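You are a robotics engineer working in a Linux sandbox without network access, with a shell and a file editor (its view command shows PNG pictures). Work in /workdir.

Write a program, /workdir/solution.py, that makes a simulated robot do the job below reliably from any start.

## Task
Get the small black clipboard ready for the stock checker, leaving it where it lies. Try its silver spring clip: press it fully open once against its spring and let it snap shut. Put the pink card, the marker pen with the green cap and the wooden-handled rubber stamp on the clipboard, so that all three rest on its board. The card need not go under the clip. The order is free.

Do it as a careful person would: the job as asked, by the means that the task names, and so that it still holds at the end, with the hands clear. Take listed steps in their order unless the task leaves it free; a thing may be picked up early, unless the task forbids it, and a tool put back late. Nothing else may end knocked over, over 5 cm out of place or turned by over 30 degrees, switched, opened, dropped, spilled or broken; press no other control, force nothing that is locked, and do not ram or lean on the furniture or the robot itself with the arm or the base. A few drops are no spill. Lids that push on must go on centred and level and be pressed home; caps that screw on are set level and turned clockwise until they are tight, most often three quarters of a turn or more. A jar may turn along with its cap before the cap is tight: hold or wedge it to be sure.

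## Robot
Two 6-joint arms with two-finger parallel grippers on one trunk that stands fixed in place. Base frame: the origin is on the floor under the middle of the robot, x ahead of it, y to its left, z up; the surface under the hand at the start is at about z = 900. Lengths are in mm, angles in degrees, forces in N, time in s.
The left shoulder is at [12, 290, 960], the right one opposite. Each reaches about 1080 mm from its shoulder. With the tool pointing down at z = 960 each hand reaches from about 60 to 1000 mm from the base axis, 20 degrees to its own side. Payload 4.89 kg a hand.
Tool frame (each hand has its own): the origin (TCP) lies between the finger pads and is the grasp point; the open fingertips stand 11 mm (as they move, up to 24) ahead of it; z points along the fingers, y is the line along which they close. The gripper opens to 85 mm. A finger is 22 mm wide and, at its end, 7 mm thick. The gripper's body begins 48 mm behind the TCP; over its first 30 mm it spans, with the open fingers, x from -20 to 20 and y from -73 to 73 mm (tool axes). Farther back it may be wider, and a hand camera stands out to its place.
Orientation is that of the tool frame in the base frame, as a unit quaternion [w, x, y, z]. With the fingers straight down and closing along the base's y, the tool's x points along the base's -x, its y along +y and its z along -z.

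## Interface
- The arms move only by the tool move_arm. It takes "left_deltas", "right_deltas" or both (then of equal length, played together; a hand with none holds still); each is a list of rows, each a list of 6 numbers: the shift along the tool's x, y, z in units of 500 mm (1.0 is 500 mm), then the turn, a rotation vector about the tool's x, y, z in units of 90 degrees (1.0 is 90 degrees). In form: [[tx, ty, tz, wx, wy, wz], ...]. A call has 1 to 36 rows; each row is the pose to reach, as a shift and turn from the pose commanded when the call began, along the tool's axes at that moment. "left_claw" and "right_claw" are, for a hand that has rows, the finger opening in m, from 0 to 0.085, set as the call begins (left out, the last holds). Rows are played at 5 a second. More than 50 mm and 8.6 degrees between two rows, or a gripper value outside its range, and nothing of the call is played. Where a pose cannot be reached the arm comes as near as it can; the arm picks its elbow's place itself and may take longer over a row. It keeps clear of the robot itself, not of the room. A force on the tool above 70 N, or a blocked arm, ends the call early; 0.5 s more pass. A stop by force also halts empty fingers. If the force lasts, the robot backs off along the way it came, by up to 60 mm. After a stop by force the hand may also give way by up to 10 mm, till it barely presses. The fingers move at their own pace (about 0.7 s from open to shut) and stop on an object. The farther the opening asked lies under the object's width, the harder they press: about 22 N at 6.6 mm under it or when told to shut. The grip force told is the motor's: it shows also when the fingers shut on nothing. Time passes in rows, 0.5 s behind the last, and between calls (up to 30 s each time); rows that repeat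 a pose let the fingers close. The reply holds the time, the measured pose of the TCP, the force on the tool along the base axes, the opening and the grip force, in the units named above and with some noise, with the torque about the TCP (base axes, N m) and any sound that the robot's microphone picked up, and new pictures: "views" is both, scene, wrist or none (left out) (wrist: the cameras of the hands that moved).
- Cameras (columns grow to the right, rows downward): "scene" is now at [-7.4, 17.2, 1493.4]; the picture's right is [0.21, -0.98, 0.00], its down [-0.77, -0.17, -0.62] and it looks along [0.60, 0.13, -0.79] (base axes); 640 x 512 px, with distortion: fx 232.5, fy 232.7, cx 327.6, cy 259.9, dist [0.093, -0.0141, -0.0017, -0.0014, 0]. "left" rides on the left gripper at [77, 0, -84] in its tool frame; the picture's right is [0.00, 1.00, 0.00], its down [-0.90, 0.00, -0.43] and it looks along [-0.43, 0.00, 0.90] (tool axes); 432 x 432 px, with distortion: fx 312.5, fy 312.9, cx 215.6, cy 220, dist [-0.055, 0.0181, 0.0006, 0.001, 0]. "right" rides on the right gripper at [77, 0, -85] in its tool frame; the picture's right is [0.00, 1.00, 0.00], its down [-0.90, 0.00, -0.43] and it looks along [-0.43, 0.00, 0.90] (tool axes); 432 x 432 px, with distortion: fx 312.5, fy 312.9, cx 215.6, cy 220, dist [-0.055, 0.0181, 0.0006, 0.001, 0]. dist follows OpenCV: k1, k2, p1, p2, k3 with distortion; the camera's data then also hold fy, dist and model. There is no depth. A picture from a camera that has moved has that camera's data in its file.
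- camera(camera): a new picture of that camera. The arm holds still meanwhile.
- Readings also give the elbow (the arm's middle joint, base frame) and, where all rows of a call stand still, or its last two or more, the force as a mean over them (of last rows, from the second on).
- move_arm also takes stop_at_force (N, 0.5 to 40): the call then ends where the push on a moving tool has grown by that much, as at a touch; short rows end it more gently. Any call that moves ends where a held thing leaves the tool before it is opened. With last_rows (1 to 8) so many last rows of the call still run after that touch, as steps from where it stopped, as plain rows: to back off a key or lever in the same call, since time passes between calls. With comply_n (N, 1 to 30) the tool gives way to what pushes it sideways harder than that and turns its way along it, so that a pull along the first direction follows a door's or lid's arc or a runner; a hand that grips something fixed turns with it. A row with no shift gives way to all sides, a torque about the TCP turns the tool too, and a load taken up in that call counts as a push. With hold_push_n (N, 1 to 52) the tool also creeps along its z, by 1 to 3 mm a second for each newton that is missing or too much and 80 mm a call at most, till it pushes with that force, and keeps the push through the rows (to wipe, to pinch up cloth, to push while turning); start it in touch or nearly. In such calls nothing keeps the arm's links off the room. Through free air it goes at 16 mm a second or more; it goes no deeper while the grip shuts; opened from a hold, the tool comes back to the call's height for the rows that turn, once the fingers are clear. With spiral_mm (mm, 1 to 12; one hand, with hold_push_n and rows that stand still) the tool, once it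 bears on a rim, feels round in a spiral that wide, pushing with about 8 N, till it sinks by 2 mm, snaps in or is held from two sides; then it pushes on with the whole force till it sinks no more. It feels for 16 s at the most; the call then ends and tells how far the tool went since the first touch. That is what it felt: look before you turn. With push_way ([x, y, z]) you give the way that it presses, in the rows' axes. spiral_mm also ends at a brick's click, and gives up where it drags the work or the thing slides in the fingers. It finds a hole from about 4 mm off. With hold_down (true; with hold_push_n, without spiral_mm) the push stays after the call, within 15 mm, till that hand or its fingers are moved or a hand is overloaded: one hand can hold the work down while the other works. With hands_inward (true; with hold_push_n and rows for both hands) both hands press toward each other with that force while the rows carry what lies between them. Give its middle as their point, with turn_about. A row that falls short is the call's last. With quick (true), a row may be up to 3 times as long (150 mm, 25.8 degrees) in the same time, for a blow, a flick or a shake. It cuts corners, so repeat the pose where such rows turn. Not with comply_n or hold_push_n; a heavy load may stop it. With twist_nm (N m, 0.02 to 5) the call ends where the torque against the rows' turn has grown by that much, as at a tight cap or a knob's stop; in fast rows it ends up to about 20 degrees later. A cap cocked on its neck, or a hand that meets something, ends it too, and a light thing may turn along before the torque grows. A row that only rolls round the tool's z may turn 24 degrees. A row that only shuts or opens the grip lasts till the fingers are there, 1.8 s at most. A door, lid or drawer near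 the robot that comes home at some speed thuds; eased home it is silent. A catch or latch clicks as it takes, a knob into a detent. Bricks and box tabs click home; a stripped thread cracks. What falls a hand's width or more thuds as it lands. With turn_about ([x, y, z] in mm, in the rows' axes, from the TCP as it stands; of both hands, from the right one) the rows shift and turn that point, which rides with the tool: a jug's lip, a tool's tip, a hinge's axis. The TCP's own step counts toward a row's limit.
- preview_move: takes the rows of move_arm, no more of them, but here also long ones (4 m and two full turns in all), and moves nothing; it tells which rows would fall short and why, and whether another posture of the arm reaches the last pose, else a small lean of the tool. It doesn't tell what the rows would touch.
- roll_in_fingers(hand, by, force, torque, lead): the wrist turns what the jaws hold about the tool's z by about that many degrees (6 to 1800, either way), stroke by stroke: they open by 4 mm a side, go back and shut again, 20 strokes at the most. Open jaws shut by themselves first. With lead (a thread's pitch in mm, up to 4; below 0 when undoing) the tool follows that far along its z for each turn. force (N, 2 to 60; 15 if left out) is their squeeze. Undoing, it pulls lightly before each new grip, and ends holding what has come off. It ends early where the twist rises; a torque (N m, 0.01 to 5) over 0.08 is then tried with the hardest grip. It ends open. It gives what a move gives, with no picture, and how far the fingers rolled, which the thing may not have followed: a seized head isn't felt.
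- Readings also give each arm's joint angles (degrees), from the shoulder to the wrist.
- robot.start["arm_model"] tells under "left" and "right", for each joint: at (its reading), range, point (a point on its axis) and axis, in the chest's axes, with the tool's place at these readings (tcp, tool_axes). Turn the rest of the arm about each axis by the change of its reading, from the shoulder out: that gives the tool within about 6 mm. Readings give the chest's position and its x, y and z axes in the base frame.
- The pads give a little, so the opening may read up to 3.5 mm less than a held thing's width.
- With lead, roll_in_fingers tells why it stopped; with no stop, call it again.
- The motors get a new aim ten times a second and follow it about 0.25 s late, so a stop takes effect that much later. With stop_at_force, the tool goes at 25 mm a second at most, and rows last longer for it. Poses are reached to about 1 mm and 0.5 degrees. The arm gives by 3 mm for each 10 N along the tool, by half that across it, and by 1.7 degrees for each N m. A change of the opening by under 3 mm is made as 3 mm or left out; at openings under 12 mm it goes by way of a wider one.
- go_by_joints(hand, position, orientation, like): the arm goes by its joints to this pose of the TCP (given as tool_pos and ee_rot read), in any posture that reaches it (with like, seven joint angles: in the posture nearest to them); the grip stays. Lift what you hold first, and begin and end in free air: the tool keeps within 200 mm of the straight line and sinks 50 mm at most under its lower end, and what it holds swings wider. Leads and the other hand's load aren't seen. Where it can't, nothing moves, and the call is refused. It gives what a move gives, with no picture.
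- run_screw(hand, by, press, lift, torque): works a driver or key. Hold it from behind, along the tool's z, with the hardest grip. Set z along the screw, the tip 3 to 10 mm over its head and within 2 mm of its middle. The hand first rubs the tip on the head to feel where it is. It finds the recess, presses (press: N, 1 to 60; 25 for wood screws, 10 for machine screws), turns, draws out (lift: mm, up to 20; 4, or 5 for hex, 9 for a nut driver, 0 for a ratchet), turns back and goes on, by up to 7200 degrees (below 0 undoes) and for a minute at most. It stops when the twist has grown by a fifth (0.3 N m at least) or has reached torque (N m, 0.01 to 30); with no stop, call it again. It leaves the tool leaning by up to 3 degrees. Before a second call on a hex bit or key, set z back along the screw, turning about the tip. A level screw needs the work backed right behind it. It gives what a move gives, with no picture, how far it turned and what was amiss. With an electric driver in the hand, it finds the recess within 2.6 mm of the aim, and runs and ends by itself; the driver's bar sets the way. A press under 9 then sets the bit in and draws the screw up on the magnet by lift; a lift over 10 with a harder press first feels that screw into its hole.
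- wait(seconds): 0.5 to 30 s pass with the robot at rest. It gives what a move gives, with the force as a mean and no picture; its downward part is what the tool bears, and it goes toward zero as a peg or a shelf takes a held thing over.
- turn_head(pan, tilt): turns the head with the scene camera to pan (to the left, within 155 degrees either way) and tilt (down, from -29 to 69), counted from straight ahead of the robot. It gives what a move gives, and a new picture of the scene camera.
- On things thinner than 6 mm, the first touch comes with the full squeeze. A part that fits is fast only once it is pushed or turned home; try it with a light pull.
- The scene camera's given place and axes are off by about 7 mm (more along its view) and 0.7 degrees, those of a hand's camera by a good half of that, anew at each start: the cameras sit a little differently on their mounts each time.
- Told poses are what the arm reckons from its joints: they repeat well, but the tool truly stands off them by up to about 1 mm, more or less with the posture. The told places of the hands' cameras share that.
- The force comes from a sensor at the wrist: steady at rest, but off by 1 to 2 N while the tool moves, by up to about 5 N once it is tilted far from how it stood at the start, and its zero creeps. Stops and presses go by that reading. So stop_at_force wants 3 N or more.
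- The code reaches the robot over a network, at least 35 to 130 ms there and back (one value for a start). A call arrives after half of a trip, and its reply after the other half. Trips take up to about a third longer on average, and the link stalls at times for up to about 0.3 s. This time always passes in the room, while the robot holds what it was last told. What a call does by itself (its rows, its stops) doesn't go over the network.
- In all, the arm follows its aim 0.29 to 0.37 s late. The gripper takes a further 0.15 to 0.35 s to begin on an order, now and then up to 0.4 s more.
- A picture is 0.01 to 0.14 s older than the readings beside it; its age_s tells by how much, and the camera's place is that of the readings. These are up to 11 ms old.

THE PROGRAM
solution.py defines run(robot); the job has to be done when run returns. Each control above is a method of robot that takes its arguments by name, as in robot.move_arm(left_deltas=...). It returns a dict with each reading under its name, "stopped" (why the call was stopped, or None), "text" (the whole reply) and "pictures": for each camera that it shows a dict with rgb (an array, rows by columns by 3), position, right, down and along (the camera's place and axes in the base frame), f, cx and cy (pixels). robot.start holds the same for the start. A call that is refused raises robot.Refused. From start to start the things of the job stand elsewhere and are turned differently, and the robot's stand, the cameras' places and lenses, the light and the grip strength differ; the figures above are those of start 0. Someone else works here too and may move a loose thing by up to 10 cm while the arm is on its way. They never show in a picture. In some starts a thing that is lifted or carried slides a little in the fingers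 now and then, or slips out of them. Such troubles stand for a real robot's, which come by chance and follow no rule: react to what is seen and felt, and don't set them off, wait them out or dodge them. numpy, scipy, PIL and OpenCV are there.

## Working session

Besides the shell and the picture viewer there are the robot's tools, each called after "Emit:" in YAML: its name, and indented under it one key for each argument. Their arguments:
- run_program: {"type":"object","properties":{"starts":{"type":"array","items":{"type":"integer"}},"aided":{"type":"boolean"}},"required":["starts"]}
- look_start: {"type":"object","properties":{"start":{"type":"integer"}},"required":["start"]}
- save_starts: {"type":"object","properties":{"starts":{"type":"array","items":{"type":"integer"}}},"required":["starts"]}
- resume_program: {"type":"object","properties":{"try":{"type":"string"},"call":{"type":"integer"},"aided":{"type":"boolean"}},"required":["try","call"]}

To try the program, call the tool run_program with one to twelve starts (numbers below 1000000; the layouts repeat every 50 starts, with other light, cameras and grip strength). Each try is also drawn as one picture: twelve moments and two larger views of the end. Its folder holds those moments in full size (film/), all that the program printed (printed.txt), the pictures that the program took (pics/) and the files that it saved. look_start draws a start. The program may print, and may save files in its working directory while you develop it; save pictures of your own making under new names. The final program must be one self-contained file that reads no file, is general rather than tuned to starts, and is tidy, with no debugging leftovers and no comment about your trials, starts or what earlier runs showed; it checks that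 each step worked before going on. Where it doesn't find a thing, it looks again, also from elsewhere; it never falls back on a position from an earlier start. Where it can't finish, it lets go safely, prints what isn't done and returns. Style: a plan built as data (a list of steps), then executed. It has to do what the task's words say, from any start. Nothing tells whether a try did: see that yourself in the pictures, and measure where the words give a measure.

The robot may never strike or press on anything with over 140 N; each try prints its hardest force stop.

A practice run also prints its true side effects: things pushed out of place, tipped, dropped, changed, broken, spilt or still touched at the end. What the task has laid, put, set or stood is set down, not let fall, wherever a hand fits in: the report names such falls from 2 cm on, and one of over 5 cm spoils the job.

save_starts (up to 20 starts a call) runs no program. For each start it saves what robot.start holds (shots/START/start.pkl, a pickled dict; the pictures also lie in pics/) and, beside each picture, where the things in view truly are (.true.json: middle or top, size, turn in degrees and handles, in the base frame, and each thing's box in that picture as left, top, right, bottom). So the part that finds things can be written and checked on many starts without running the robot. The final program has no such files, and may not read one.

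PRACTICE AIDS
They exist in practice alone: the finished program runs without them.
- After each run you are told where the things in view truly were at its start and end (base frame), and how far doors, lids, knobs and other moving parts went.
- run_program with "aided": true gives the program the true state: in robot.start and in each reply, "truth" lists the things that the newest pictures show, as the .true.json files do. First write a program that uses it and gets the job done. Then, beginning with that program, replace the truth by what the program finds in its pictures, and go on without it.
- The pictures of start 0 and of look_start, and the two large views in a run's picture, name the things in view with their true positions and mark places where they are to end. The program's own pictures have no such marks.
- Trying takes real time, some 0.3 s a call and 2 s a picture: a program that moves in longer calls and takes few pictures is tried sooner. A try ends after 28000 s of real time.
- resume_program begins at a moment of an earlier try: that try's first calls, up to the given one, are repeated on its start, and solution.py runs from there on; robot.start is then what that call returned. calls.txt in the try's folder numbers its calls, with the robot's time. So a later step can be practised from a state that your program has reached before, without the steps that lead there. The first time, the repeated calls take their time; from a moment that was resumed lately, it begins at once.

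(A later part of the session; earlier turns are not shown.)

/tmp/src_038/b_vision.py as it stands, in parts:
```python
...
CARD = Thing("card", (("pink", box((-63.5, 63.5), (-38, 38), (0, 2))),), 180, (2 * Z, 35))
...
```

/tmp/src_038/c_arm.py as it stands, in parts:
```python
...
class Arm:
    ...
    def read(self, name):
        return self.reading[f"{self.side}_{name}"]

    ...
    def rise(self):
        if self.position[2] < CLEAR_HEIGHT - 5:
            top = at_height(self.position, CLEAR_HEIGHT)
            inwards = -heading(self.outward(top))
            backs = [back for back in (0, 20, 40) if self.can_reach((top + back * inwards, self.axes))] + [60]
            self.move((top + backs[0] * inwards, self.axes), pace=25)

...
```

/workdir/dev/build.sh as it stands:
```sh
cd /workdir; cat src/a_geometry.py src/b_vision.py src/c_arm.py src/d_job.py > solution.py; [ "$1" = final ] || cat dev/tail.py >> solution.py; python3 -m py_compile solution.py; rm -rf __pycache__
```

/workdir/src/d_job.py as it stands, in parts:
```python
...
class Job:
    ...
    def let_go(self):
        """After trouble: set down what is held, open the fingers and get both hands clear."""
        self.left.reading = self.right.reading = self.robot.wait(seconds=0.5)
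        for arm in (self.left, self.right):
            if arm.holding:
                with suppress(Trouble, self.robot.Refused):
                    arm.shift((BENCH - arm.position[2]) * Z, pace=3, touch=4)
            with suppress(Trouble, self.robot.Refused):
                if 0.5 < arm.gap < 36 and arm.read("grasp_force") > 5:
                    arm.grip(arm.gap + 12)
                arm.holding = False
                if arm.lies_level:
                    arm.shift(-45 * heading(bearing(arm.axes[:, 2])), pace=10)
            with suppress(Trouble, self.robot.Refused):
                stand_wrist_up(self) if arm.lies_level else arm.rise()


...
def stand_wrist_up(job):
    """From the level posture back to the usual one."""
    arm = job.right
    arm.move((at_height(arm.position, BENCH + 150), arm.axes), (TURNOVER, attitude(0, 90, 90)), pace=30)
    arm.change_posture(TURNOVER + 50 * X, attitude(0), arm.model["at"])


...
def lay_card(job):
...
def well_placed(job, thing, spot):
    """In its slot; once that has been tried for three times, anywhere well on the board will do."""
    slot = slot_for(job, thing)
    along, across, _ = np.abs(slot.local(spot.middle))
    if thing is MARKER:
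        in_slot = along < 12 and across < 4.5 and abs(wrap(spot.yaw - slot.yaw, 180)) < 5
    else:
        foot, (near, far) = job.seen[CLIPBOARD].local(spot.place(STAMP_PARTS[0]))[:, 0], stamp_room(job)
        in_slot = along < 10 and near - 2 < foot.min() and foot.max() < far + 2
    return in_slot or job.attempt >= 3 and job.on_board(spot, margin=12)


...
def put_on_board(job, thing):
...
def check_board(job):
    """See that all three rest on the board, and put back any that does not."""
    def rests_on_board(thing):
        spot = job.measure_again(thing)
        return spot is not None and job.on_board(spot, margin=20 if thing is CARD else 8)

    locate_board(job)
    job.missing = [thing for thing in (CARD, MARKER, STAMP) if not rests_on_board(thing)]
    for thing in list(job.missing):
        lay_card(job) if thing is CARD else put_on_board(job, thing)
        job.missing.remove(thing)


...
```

Emit:
run_program:
  starts: [59,57,55,64,66,22,20,63]
  aided: true

```text
start 59: the program ran to its end; ended at 478 s after 240 calls; force stops 0; side effects: none; picture: runs/039_start59/film.png
truly, at the start (base frame, mm): small clipboard clip middle [909.0, -241.0, 920.0], turned to -0.0 degrees (shut 0.0, open 25.0); index card middle [635.0, -135.0, 901.0], turned -108.0 degrees; small clipboard middle [835.0, -225.0, 909.0], turned -102.0 degrees; marker pen middle [680.0, 277.0, 908.0], turned 0.0 degrees; rubber stamp middle [1031.0, 344.0, 939.0], turned 169.0 degrees; sachet middle [614.0, 136.0, 908.0]; marker cap middle [680.0, 222.0, 910.0], turned 0.0 degrees; sachet middle [644.0, 26.0, 908.0]; label roll middle [738.0, 60.0, 937.0], turned -80.0 degrees; label roll middle [828.0, 5.0, 929.0], turned -20.0 degrees; handwritten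 note middle [605.0, -615.0, 900.0], its own corners [[570.0, -541.0, 901.0], [543.0, -668.0, 900.0], [640.0, -689.0, 900.0], [667.0, -562.0, 900.0]], 100% lying open; label roll middle [815.0, -105.0, 929.0], turned -70.0 degrees
truly, at the end (base frame, mm): small clipboard clip middle [908.0, -241.0, 920.0], turned to -0.0 degrees (shut 0.0, open 25.0); index card middle [785.0, -232.0, 913.0], turned 168.0 degrees; small clipboard middle [834.0, -225.0, 909.0], turned -102.0 degrees; marker pen middle [819.0, -188.0, 920.0], turned -102.0 degrees; rubber stamp middle [863.0, -253.0, 951.0], turned 77.0 degrees; handwritten note middle [605.0, -615.0, 900.0], its own corners [[570.0, -541.0, 901.0], [543.0, -668.0, 900.0], [640.0, -689.0, 900.0], [667.0, -562.0, 900.0]], 100% lying open; marker cap middle [552.0, 750.0, 910.0], turned -90.0 degrees; white label roll middle [757.0, -453.0, 958.0], turned -90.0 degrees; marker pen middle [607.0, 750.0, 908.0], turned -90.0 degrees; low open carton middle [780.0, -412.0, 952.0], turned -107.0 degrees
truly, parts that move: small clipboard clip turns from 0 (shut) to 25 (open) degrees: -0 at the start, -0 to 25 on the way, -0 at the end; tape gun pressure roller turns from 0 (shut) to 360 (open) degrees: -0 at the start, -0 to -0 on the way, -0 at the end; tape gun tape roll turns from 0 (shut) to 360 (open) degrees: 0.1 at the start, 0.1 to 0.1 on the way, 0.1 at the end
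put the stamp on the board: TEST dropped R 0.55
The clipboard is ready.

start 57: the program ran to its end; ended at 618 s after 307 calls; force stops 0; side effects: none; picture: runs/039_start57/film.png
truly, at the start (base frame, mm): small clipboard clip middle [859.0, -191.0, 920.0], turned to -0.0 degrees (shut 0.0, open 25.0); index card middle [496.0, -36.0, 901.0], turned -18.0 degrees; small clipboard middle [785.0, -175.0, 909.0], turned -102.0 degrees; marker pen middle [630.0, 327.0, 908.0], turned 0.0 degrees; rubber stamp middle [784.0, 387.0, 939.0], turned 131.0 degrees; white label roll middle [743.0, -319.0, 958.0], turned -90.0 degrees; sachet middle [564.0, 186.0, 908.0]; marker cap middle [630.0, 272.0, 910.0], turned 0.0 degrees; white label roll middle [707.0, -403.0, 958.0], turned -90.0 degrees; low open carton middle [730.0, -362.0, 952.0], turned -107.0 degrees; label roll middle [688.0, 110.0, 937.0], turned -80.0 degrees; sachet middle [594.0, 76.0, 908.0]; label roll middle [765.0, -55.0, 929.0], turned -70.0 degrees; handwritten note middle [555.0, -565.0, 900.0], its own corners [[520.0, -491.0, 901.0], [492.0, -618.0, 900.0], [590.0, -639.0, 900.0], [617.0, -512.0, 900.0]], 100% lying open; label roll middle [778.0, 55.0, 929.0], turned -20.0 degrees
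truly, at the end (base frame, mm): small clipboard clip middle [840.0, -186.0, 920.0], turned to -0.0 degrees (shut 0.0, open 25.0); index card middle [728.0, -180.0, 913.0], turned -12.0 degrees; small clipboard middle [767.0, -171.0, 909.0], turned -102.0 degrees; marker pen middle [751.0, -133.0, 920.0], turned -102.0 degrees; rubber stamp middle [764.0, -190.0, 953.0], turned 78.0 degrees; handwritten note middle [555.0, -565.0, 900.0], its own corners [[520.0, -491.0, 901.0], [492.0, -618.0, 900.0], [590.0, -639.0, 900.0], [617.0, -512.0, 900.0]], 100% lying open; white label roll middle [707.0, -403.0, 958.0], turned -90.0 degrees; marker cap middle [502.0, 800.0, 910.0], turned -90.0 degrees; low open carton middle [730.0, -362.0, 952.0], turned -107.0 degrees; sachet middle [564.0, 186.0, 908.0]; white label roll middle [743.0, -319.0, 958.0], turned -90.0 degrees; marker pen middle [557.0, 800.0, 908.0], turned -90.0 degrees
truly, parts that move: small clipboard clip turns from 0 (shut) to 25 (open) degrees: -0 at the start, -0 to 25 on the way, -0 at the end; tape gun pressure roller turns from 0 (shut) to 360 (open) degrees: -0 at the start, -0 to -0 on the way, -0 at the end
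lay the card on the board: it slipped out of the fingers
put the stamp on the board: TEST dropped R 0.45
The clipboard is ready.

start 55: the program ran to its end; ended at 563 s after 292 calls; force stops 0; side effects: none; picture: runs/039_start55/film.png
truly, at the start (base frame, mm): small clipboard clip middle [909.0, -191.0, 920.0], turned to -0.0 degrees (shut 0.0, open 25.0); index card middle [642.0, -119.0, 901.0], turned 113.0 degrees; small clipboard middle [835.0, -175.0, 909.0], turned -102.0 degrees; marker pen middle [680.0, 327.0, 908.0], turned 0.0 degrees; rubber stamp middle [739.0, 452.0, 939.0], turned -4.0 degrees; marker cap middle [680.0, 272.0, 910.0], turned 0.0 degrees; sachet middle [614.0, 186.0, 908.0]; label roll middle [738.0, 110.0, 937.0], turned -80.0 degrees; sachet middle [644.0, 76.0, 908.0]; white label roll middle [793.0, -319.0, 958.0], turned -90.0 degrees; white label roll middle [757.0, -403.0, 958.0], turned -90.0 degrees; low open carton middle [780.0, -362.0, 952.0], turned -107.0 degrees; label roll middle [828.0, 55.0, 929.0], turned -20.0 degrees; label roll middle [815.0, -55.0, 929.0], turned -70.0 degrees; handwritten note middle [605.0, -565.0, 900.0], its own corners [[570.0, -491.0, 901.0], [542.0, -618.0, 900.0], [640.0, -639.0, 900.0], [667.0, -512.0, 900.0]], 100% lying open; wad of clear bags middle [940.0, 53.0, 963.0]
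truly, at the end (base frame, mm): small clipboard clip middle [884.0, -186.0, 920.0], turned to -0.0 degrees (shut 0.0, open 25.0); index card middle [776.0, -181.0, 913.0], turned 171.0 degrees; small clipboard middle [811.0, -170.0, 909.0], turned -102.0 degrees; marker pen middle [798.0, -131.0, 920.0], turned -102.0 degrees; rubber stamp middle [812.0, -190.0, 953.0], turned -97.0 degrees; handwritten note middle [605.0, -565.0, 900.0], its own corners [[570.0, -491.0, 901.0], [542.0, -618.0, 900.0], [640.0, -639.0, 900.0], [667.0, -512.0, 900.0]], 100% lying open; white label roll middle [757.0, -403.0, 958.0], turned -90.0 degrees; marker cap middle [552.0, 800.0, 910.0], turned -90.0 degrees; sachet middle [614.0, 186.0, 908.0]
truly, parts that move: small clipboard clip turns from 0 (shut) to 25 (open) degrees: -0 at the start, -0 to 25 on the way, -0 at the end; tape gun pressure roller turns from 0 (shut) to 360 (open) degrees: -0 at the start, -0 to -0 on the way, -0 at the end
lay the card on the board: the card is no longer where it was
put the stamp on the board: TEST dropped R 0.8
The clipboard is ready.

start 64: the program ran to its end; ended at 580 s after 293 calls; force stops 0; side effects: none; picture: runs/039_start64/film.png
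truly, at the start (base frame, mm): small clipboard clip middle [859.0, -191.0, 920.0], turned to -0.0 degrees (shut 0.0, open 25.0); index card middle [505.0, -285.0, 901.0], turned -119.0 degrees; small clipboard middle [785.0, -175.0, 909.0], turned -102.0 degrees; marker pen middle [630.0, 327.0, 908.0], turned 0.0 degrees; rubber stamp middle [768.0, 352.0, 939.0], turned 152.0 degrees; white label roll middle [743.0, -319.0, 958.0], turned -90.0 degrees; white label roll middle [707.0, -403.0, 958.0], turned -90.0 degrees; low open carton middle [730.0, -362.0, 952.0], turned -107.0 degrees; sachet middle [564.0, 186.0, 908.0]; marker cap middle [630.0, 272.0, 910.0], turned 0.0 degrees; label roll middle [688.0, 110.0, 937.0], turned -80.0 degrees; sachet middle [594.0, 76.0, 908.0]; label roll middle [765.0, -55.0, 929.0], turned -70.0 degrees; label roll middle [778.0, 55.0, 929.0], turned -20.0 degrees; handwritten note middle [555.0, -565.0, 900.0], its own corners [[520.0, -491.0, 901.0], [492.0, -618.0, 900.0], [590.0, -639.0, 900.0], [617.0, -512.0, 900.0]], 100% lying open; wad of clear bags middle [890.0, 53.0, 963.0]
truly, at the end (base frame, mm): small clipboard clip middle [834.0, -186.0, 920.0], turned to -0.0 degrees (shut 0.0, open 25.0); index card middle [727.0, -182.0, 913.0], turned 169.0 degrees; small clipboard middle [760.0, -171.0, 909.0], turned -102.0 degrees; marker pen middle [745.0, -134.0, 920.0], turned -102.0 degrees; rubber stamp middle [761.0, -191.0, 953.0], turned 78.0 degrees; handwritten note middle [555.0, -565.0, 900.0], its own corners [[520.0, -491.0, 901.0], [492.0, -618.0, 900.0], [590.0, -639.0, 900.0], [617.0, -512.0, 900.0]], 100% lying open; white label roll middle [707.0, -403.0, 958.0], turned -90.0 degrees;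 marker cap middle [502.0, 800.0, 910.0], turned -90.0 degrees; low open carton middle [730.0, -362.0, 952.0], turned -107.0 degrees; sachet middle [564.0, 186.0, 908.0]; white label roll middle [743.0, -319.0, 958.0], turned -90.0 degrees; marker pen middle [557.0, 800.0, 908.0], turned -90.0 degrees
truly, parts that move: small clipboard clip turns from 0 (shut) to 25 (open) degrees: -0 at the start, -0 to 25 on the way, -0 at the end; tape gun pressure roller turns from 0 (shut) to 360 (open) degrees: -0 at the start, -0 to -0 on the way, -0 at the end
lay the card on the board: the card is no longer where it was
put the stamp on the board: TEST dropped R 0.58
The clipboard is ready.

start 66: the program ran to its end; ended at 532 s after 254 calls; force stops 0; side effects: none; picture: runs/039_start66/film.png
truly, at the start (base frame, mm): small clipboard clip middle [859.0, -291.0, 920.0], turned to -0.0 degrees (shut 0.0, open 25.0); index card middle [595.0, -227.0, 901.0], turned -96.0 degrees; small clipboard middle [785.0, -275.0, 909.0], turned -102.0 degrees; marker pen middle [630.0, 227.0, 908.0], turned 0.0 degrees; rubber stamp middle [828.0, 421.0, 939.0], turned 64.0 degrees; sachet middle [564.0, 86.0, 908.0]; marker cap middle [630.0, 172.0, 910.0], turned 0.0 degrees; sachet middle [594.0, -24.0, 908.0]; label roll middle [688.0, 10.0, 937.0], turned -80.0 degrees; white label roll middle [743.0, -419.0, 958.0], turned -90.0 degrees; white label roll middle [707.0, -503.0, 958.0], turned -90.0 degrees; low open carton middle [730.0, -462.0, 952.0], turned -107.0 degrees; label roll middle [765.0, -155.0, 929.0], turned -70.0 degrees; label roll middle [778.0, -45.0, 929.0], turned -20.0 degrees
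truly, at the end (base frame, mm): small clipboard clip middle [857.0, -291.0, 920.0], turned to -0.0 degrees (shut 0.0, open 25.0); index card middle [724.0, -281.0, 913.0], turned 168.0 degrees; small clipboard middle [783.0, -275.0, 909.0], turned -102.0 degrees; marker pen middle [770.0, -237.0, 920.0], turned -102.0 degrees; rubber stamp middle [807.0, -302.0, 951.0], turned 77.0 degrees; marker cap middle [502.0, 700.0, 910.0], turned -90.0 degrees; handwritten note middle [555.0, -665.0, 900.0], its own corners [[520.0, -591.0, 901.0], [493.0, -718.0, 900.0], [590.0, -739.0, 900.0], [617.0, -612.0, 900.0]], 100% lying open; white label roll middle [707.0, -503.0, 958.0], turned -90.0 degrees; marker pen middle [557.0, 700.0, 908.0], turned -90.0 degrees; low open carton middle [730.0, -462.0, 952.0], turned -107.0 degrees; white label roll middle [743.0, -419.0, 958.0], turned -90.0 degrees
truly, parts that move: small clipboard clip turns from 0 (shut) to 25 (open) degrees: -0 at the start, -0 to 25 on the way, -0 at the end; tape gun pressure roller turns from 0 (shut) to 360 (open) degrees: -0 at the start, -0 to -0 on the way, -0 at the end; tape gun tape roll turns from 0 (shut) to 360 (open) degrees: 0.1 at the start, 0.1 to 0.1 on the way, 0.1 at the end; order box short right flap turns from 0 (shut) to 190 (open) degrees: 102 at the start, 102 to 102 on the way, 102 at the end
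put the stamp on the board: it slipped out of the fingers
The clipboard is ready.

start 22: the program ran to its end; ended at 537 s after 269 calls; force stops 0; side effects: none; picture: runs/039_start22/film.png
truly, at the start (base frame, mm): small clipboard clip middle [809.0, -241.0, 920.0], turned to -0.0 degrees (shut 0.0, open 25.0); index card middle [525.0, -185.0, 901.0], turned -88.0 degrees; small clipboard middle [735.0, -225.0, 909.0], turned -102.0 degrees; marker pen middle [580.0, 277.0, 908.0], turned 0.0 degrees; rubber stamp middle [699.0, 453.0, 939.0], turned -42.0 degrees; marker cap middle [580.0, 222.0, 910.0], turned 0.0 degrees; sachet middle [514.0, 136.0, 908.0]; label roll middle [638.0, 60.0, 937.0], turned -80.0 degrees; sachet middle [544.0, 26.0, 908.0]; white label roll middle [693.0, -369.0, 958.0], turned -90.0 degrees; label roll middle [715.0, -105.0, 929.0], turned -70.0 degrees; low open carton middle [680.0, -412.0, 952.0], turned -107.0 degrees; label roll middle [728.0, 5.0, 929.0], turned -20.0 degrees; white label roll middle [657.0, -453.0, 958.0], turned -90.0 degrees; wad of clear bags middle [840.0, 3.0, 963.0]; handwritten note middle [505.0, -615.0, 900.0], its own corners [[469.0, -541.0, 901.0], [442.0, -668.0, 900.0], [540.0, -689.0, 900.0], [567.0, -562.0, 900.0]], 100% lying open
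truly, at the end (base frame, mm): small clipboard clip middle [807.0, -241.0, 920.0], turned to -0.0 degrees (shut 0.0, open 25.0); index card middle [674.0, -230.0, 913.0], turned 167.0 degrees; small clipboard middle [734.0, -225.0, 909.0], turned -102.0 degrees; marker pen middle [720.0, -188.0, 920.0], turned -102.0 degrees; rubber stamp middle [757.0, -252.0, 951.0], turned -103.0 degrees; handwritten note middle [505.0, -615.0, 900.0], its own corners [[469.0, -541.0, 901.0], [442.0, -668.0, 900.0], [540.0, -689.0, 900.0], [567.0, -562.0, 900.0]], 100% lying open; white label roll middle [657.0, -453.0, 958.0], turned -90.0 degrees; low open carton middle [680.0, -412.0, 952.0], turned -107.0 degrees; marker cap middle [452.0, 750.0, 910.0], turned -90.0 degrees; white label roll middle [693.0, -369.0, 958.0], turned -90.0 degrees; marker pen middle [507.0, 750.0, 908.0], turned -90.0 degrees; sachet middle [514.0, 136.0, 908.0]
truly, parts that move: small clipboard clip turns from 0 (shut) to 25 (open) degrees: -0 at the start, -0 to 25 on the way, -0 at the end; tape gun pressure roller turns from 0 (shut) to 360 (open) degrees: -0 at the start, -0 to -0 on the way, -0 at the end; tape gun tape roll turns from 0 (shut) to 360 (open) degrees: 0.1 at the start, 0.1 to 0.1 on the way, 0.1 at the end
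put the stamp on the board: TEST dropped R 0.62
The clipboard is ready.

start 20: the program ran to its end; ended at 497 s after 242 calls; force stops 0; side effects: none; picture: runs/039_start20/film.png
truly, at the start (base frame, mm): small clipboard clip middle [809.0, -191.0, 920.0], turned to -0.0 degrees (shut 0.0, open 25.0); index card middle [425.0, -17.0, 901.0], turned -87.0 degrees; small clipboard middle [735.0, -175.0, 909.0], turned -102.0 degrees; marker pen middle [580.0, 327.0, 908.0], turned 0.0 degrees; rubber stamp middle [670.0, 359.0, 939.0], turned -134.0 degrees; sachet middle [514.0, 186.0, 908.0]; marker cap middle [580.0, 272.0, 910.0], turned 0.0 degrees; label roll middle [638.0, 110.0, 937.0], turned -80.0 degrees; sachet middle [544.0, 76.0, 908.0]; white label roll middle [693.0, -319.0, 958.0], turned -90.0 degrees; label roll middle [715.0, -55.0, 929.0], turned -70.0 degrees; low open carton middle [680.0, -362.0, 952.0], turned -107.0 degrees; white label roll middle [657.0, -403.0, 958.0], turned -90.0 degrees; label roll middle [728.0, 55.0, 929.0], turned -20.0 degrees; wad of clear bags middle [840.0, 53.0, 963.0]
truly, at the end (base frame, mm): small clipboard clip middle [807.0, -191.0, 920.0], turned to -0.0 degrees (shut 0.0, open 25.0); index card middle [677.0, -183.0, 913.0], turned 167.0 degrees; small clipboard middle [734.0, -175.0, 909.0], turned -102.0 degrees; marker pen middle [720.0, -140.0, 920.0], turned -102.0 degrees; rubber stamp middle [758.0, -199.0, 951.0], turned -101.0 degrees; handwritten note middle [505.0, -565.0, 900.0], its own corners [[470.0, -491.0, 901.0], [443.0, -618.0, 900.0], [540.0, -639.0, 900.0], [567.0, -512.0, 900.0]], 100% lying open; white label roll middle [657.0, -403.0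, 958.0], turned -90.0 degrees; low open carton middle [680.0, -362.0, 952.0], turned -107.0 degrees; white label roll middle [693.0, -319.0, 958.0], turned -90.0 degrees; sachet middle [514.0, 186.0, 908.0]; marker pen middle [507.0, 800.0, 908.0], turned -90.0 degrees
truly, parts that move: small clipboard clip turns from 0 (shut) to 25 (open) degrees: -0 at the start, -0 to 25 on the way, -0 at the end; tape gun pressure roller turns from 0 (shut) to 360 (open) degrees: -0 at the start, -0 to -0 on the way, -0 at the end
put the stamp on the board: it slipped out of the fingers
The clipboard is ready.

start 63: the program ran to its end; ended at 648 s after 332 calls; force stops 0; side effects: none; picture: runs/039_start63/film.png
truly, at the start (base frame, mm): small clipboard clip middle [859.0, -291.0, 920.0], turned to -0.0 degrees (shut 0.0, open 25.0); index card middle [498.0, -299.0, 901.0], turned -97.0 degrees; small clipboard middle [785.0, -275.0, 909.0], turned -102.0 degrees; marker pen middle [630.0, 227.0, 908.0], turned 0.0 degrees; rubber stamp middle [694.0, 129.0, 939.0], turned -62.0 degrees; sachet middle [564.0, 86.0, 908.0]; sachet middle [594.0, -24.0, 908.0]; marker cap middle [630.0, 172.0, 910.0], turned 0.0 degrees; label roll middle [688.0, 10.0, 937.0], turned -80.0 degrees; white label roll middle [743.0, -419.0, 958.0], turned -90.0 degrees; white label roll middle [707.0, -503.0, 958.0], turned -90.0 degrees; low open carton middle [730.0, -462.0, 952.0], turned -107.0 degrees; label roll middle [765.0, -155.0, 929.0], turned -70.0 degrees; label roll middle [778.0, -45.0, 929.0], turned -20.0 degrees
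truly, at the end (base frame, mm): small clipboard clip middle [857.0, -291.0, 920.0], turned to -0.0 degrees (shut 0.0, open 25.0); index card middle [710.0, -279.0, 913.0], turned 168.0 degrees; small clipboard middle [784.0, -275.0, 909.0], turned -102.0 degrees; marker pen middle [770.0, -240.0, 920.0], turned -102.0 degrees; rubber stamp middle [804.0, -296.0, 951.0], turned -102.0 degrees; marker cap middle [502.0, 700.0, 910.0], turned -90.0 degrees; handwritten note middle [555.0, -665.0, 900.0], its own corners [[520.0, -591.0, 901.0], [493.0, -718.0, 900.0], [590.0, -739.0, 900.0], [617.0, -612.0, 900.0]], 100% lying open; white label roll middle [707.0, -503.0, 958.0], turned -90.0 degrees; marker pen middle [557.0, 700.0, 908.0], turned -90.0 degrees; low open carton middle [730.0, -462.0, 952.0], turned -107.0 degrees; white label roll middle [743.0, -419.0, 958.0], turned -90.0 degrees
truly, parts that move: small clipboard clip turns from 0 (shut) to 25 (open) degrees: -0 at the start, -0 to 25 on the way, -0 at the end; tape gun pressure roller turns from 0 (shut) to 360 (open) degrees: -0 at the start, -0 to -0 on the way, -0 at the end
lay the card on the board: the card is no longer where it was
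put the stamp on the board: TEST dropped R 0.5
The clipboard is ready.
```

```bash
cd /workdir && cp /tmp/src_038/*.py src/ && sh dev/build.sh && python3 -m pyflakes src/*.py 2>/dev/null | head -3; for r in 021 029; do cat runs/${r}_*/printed.txt | sort | uniq -c | sort -rn; done
```

```text
     10 The clipboard is ready.
      1 put the marker on the board: it slipped out of the fingers
      1 lay the card on the board: the card is no longer where it was
      1 bring the stamp over: it slipped out of the fingers
     10 put the marker on the board: TEST dropped
      9 Not done: the clip has not been tried
      5 put the stamp on the board: the fingers met something on the way to the fallen stamp
      4 lay the card on the board: the card is no longer where it was
      3 check the board: the fingers met something on the way to the fallen stamp
      2 put the stamp on the board: it slipped out of the fingers
      2 put the stamp on the board: TEST dropped
      2 put the marker on the board: it slipped out of the fingers
      2 bring the stamp over: it slipped out of the fingers
      1 Not done: the stamp is not on the board; the clip has not been tried
```

```bash
cd /workdir && python3 - <<'E'
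p='src/d_job.py'; s=open(p).read()
def rep(a,b):
    global s
    assert s.count(a)==1,a
    s=s.replace(a,b)
rep('''                stand_wrist_up(self) if arm.lies_level else arm.rise()
''','''                if arm.lies_level:
                    stand_wrist_up(self)
                arm.rise()
''')
rep('''        lay_card(job) if thing is CARD else put_on_board(job, thing)
''','''        if thing is CARD:
            lay_card(job)
        else:
            put_on_board(job, thing)
''')
rep('''once that has been tried for three times, anywhere''','''after three misses of that, anywhere''')
open(p,'w').write(s)
E
sh dev/build.sh; sed -n 36,60p src/d_job.py
```

```text
    def on_board(self, spot, margin=0):
        if CLIPBOARD not in self.seen:
            return False
        along, across, _ = self.seen[CLIPBOARD].local(spot.middle)
        return abs(along) < 100 - margin and abs(across) < 55 - margin

    def sightings(self, view, thing, around, radius, least, count=4, pull=0.001):
        """Spots where the view may show the thing, the best first; each mm from `around` counts `pull` against one."""
        spots = view.find(thing, BENCH, around, radius, count)
        if thing is not CLIPBOARD:
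            spots = [fit([view], thing, replace(spot, z=BOARD_TOP)) if self.on_board(spot) else spot for spot in spots]
        elif thing in self.seen:                # once it is loaded, too little of its black shows to find it by
            spots.append(fit([view], thing, self.seen[thing]))
        found = [(view.likeness(thing, spot), spot) for spot in spots if -15 < self.edge.local(spot.middle)[0] < 680]
        found.sort(key=lambda entry: entry[0] - pull * apart(entry[1].middle, around), reverse=True)
        return [spot for likeness, spot in found if likeness > least]

    def places_to_look(self, thing):
        """Where it was last seen, then what the head makes out, then all over the bench."""
        if thing in self.seen:
            yield self.seen[thing].middle
        middle = np.array([self.edge.x + 320, 0, BENCH])
        for spot in self.sightings(self.survey(), thing, middle, 620, 0.3, count=12, pull=0)[:4]:
            yield spot.middle
        for y, depth in product((400, 150, -100, -350), (110, 330, 520)):
```

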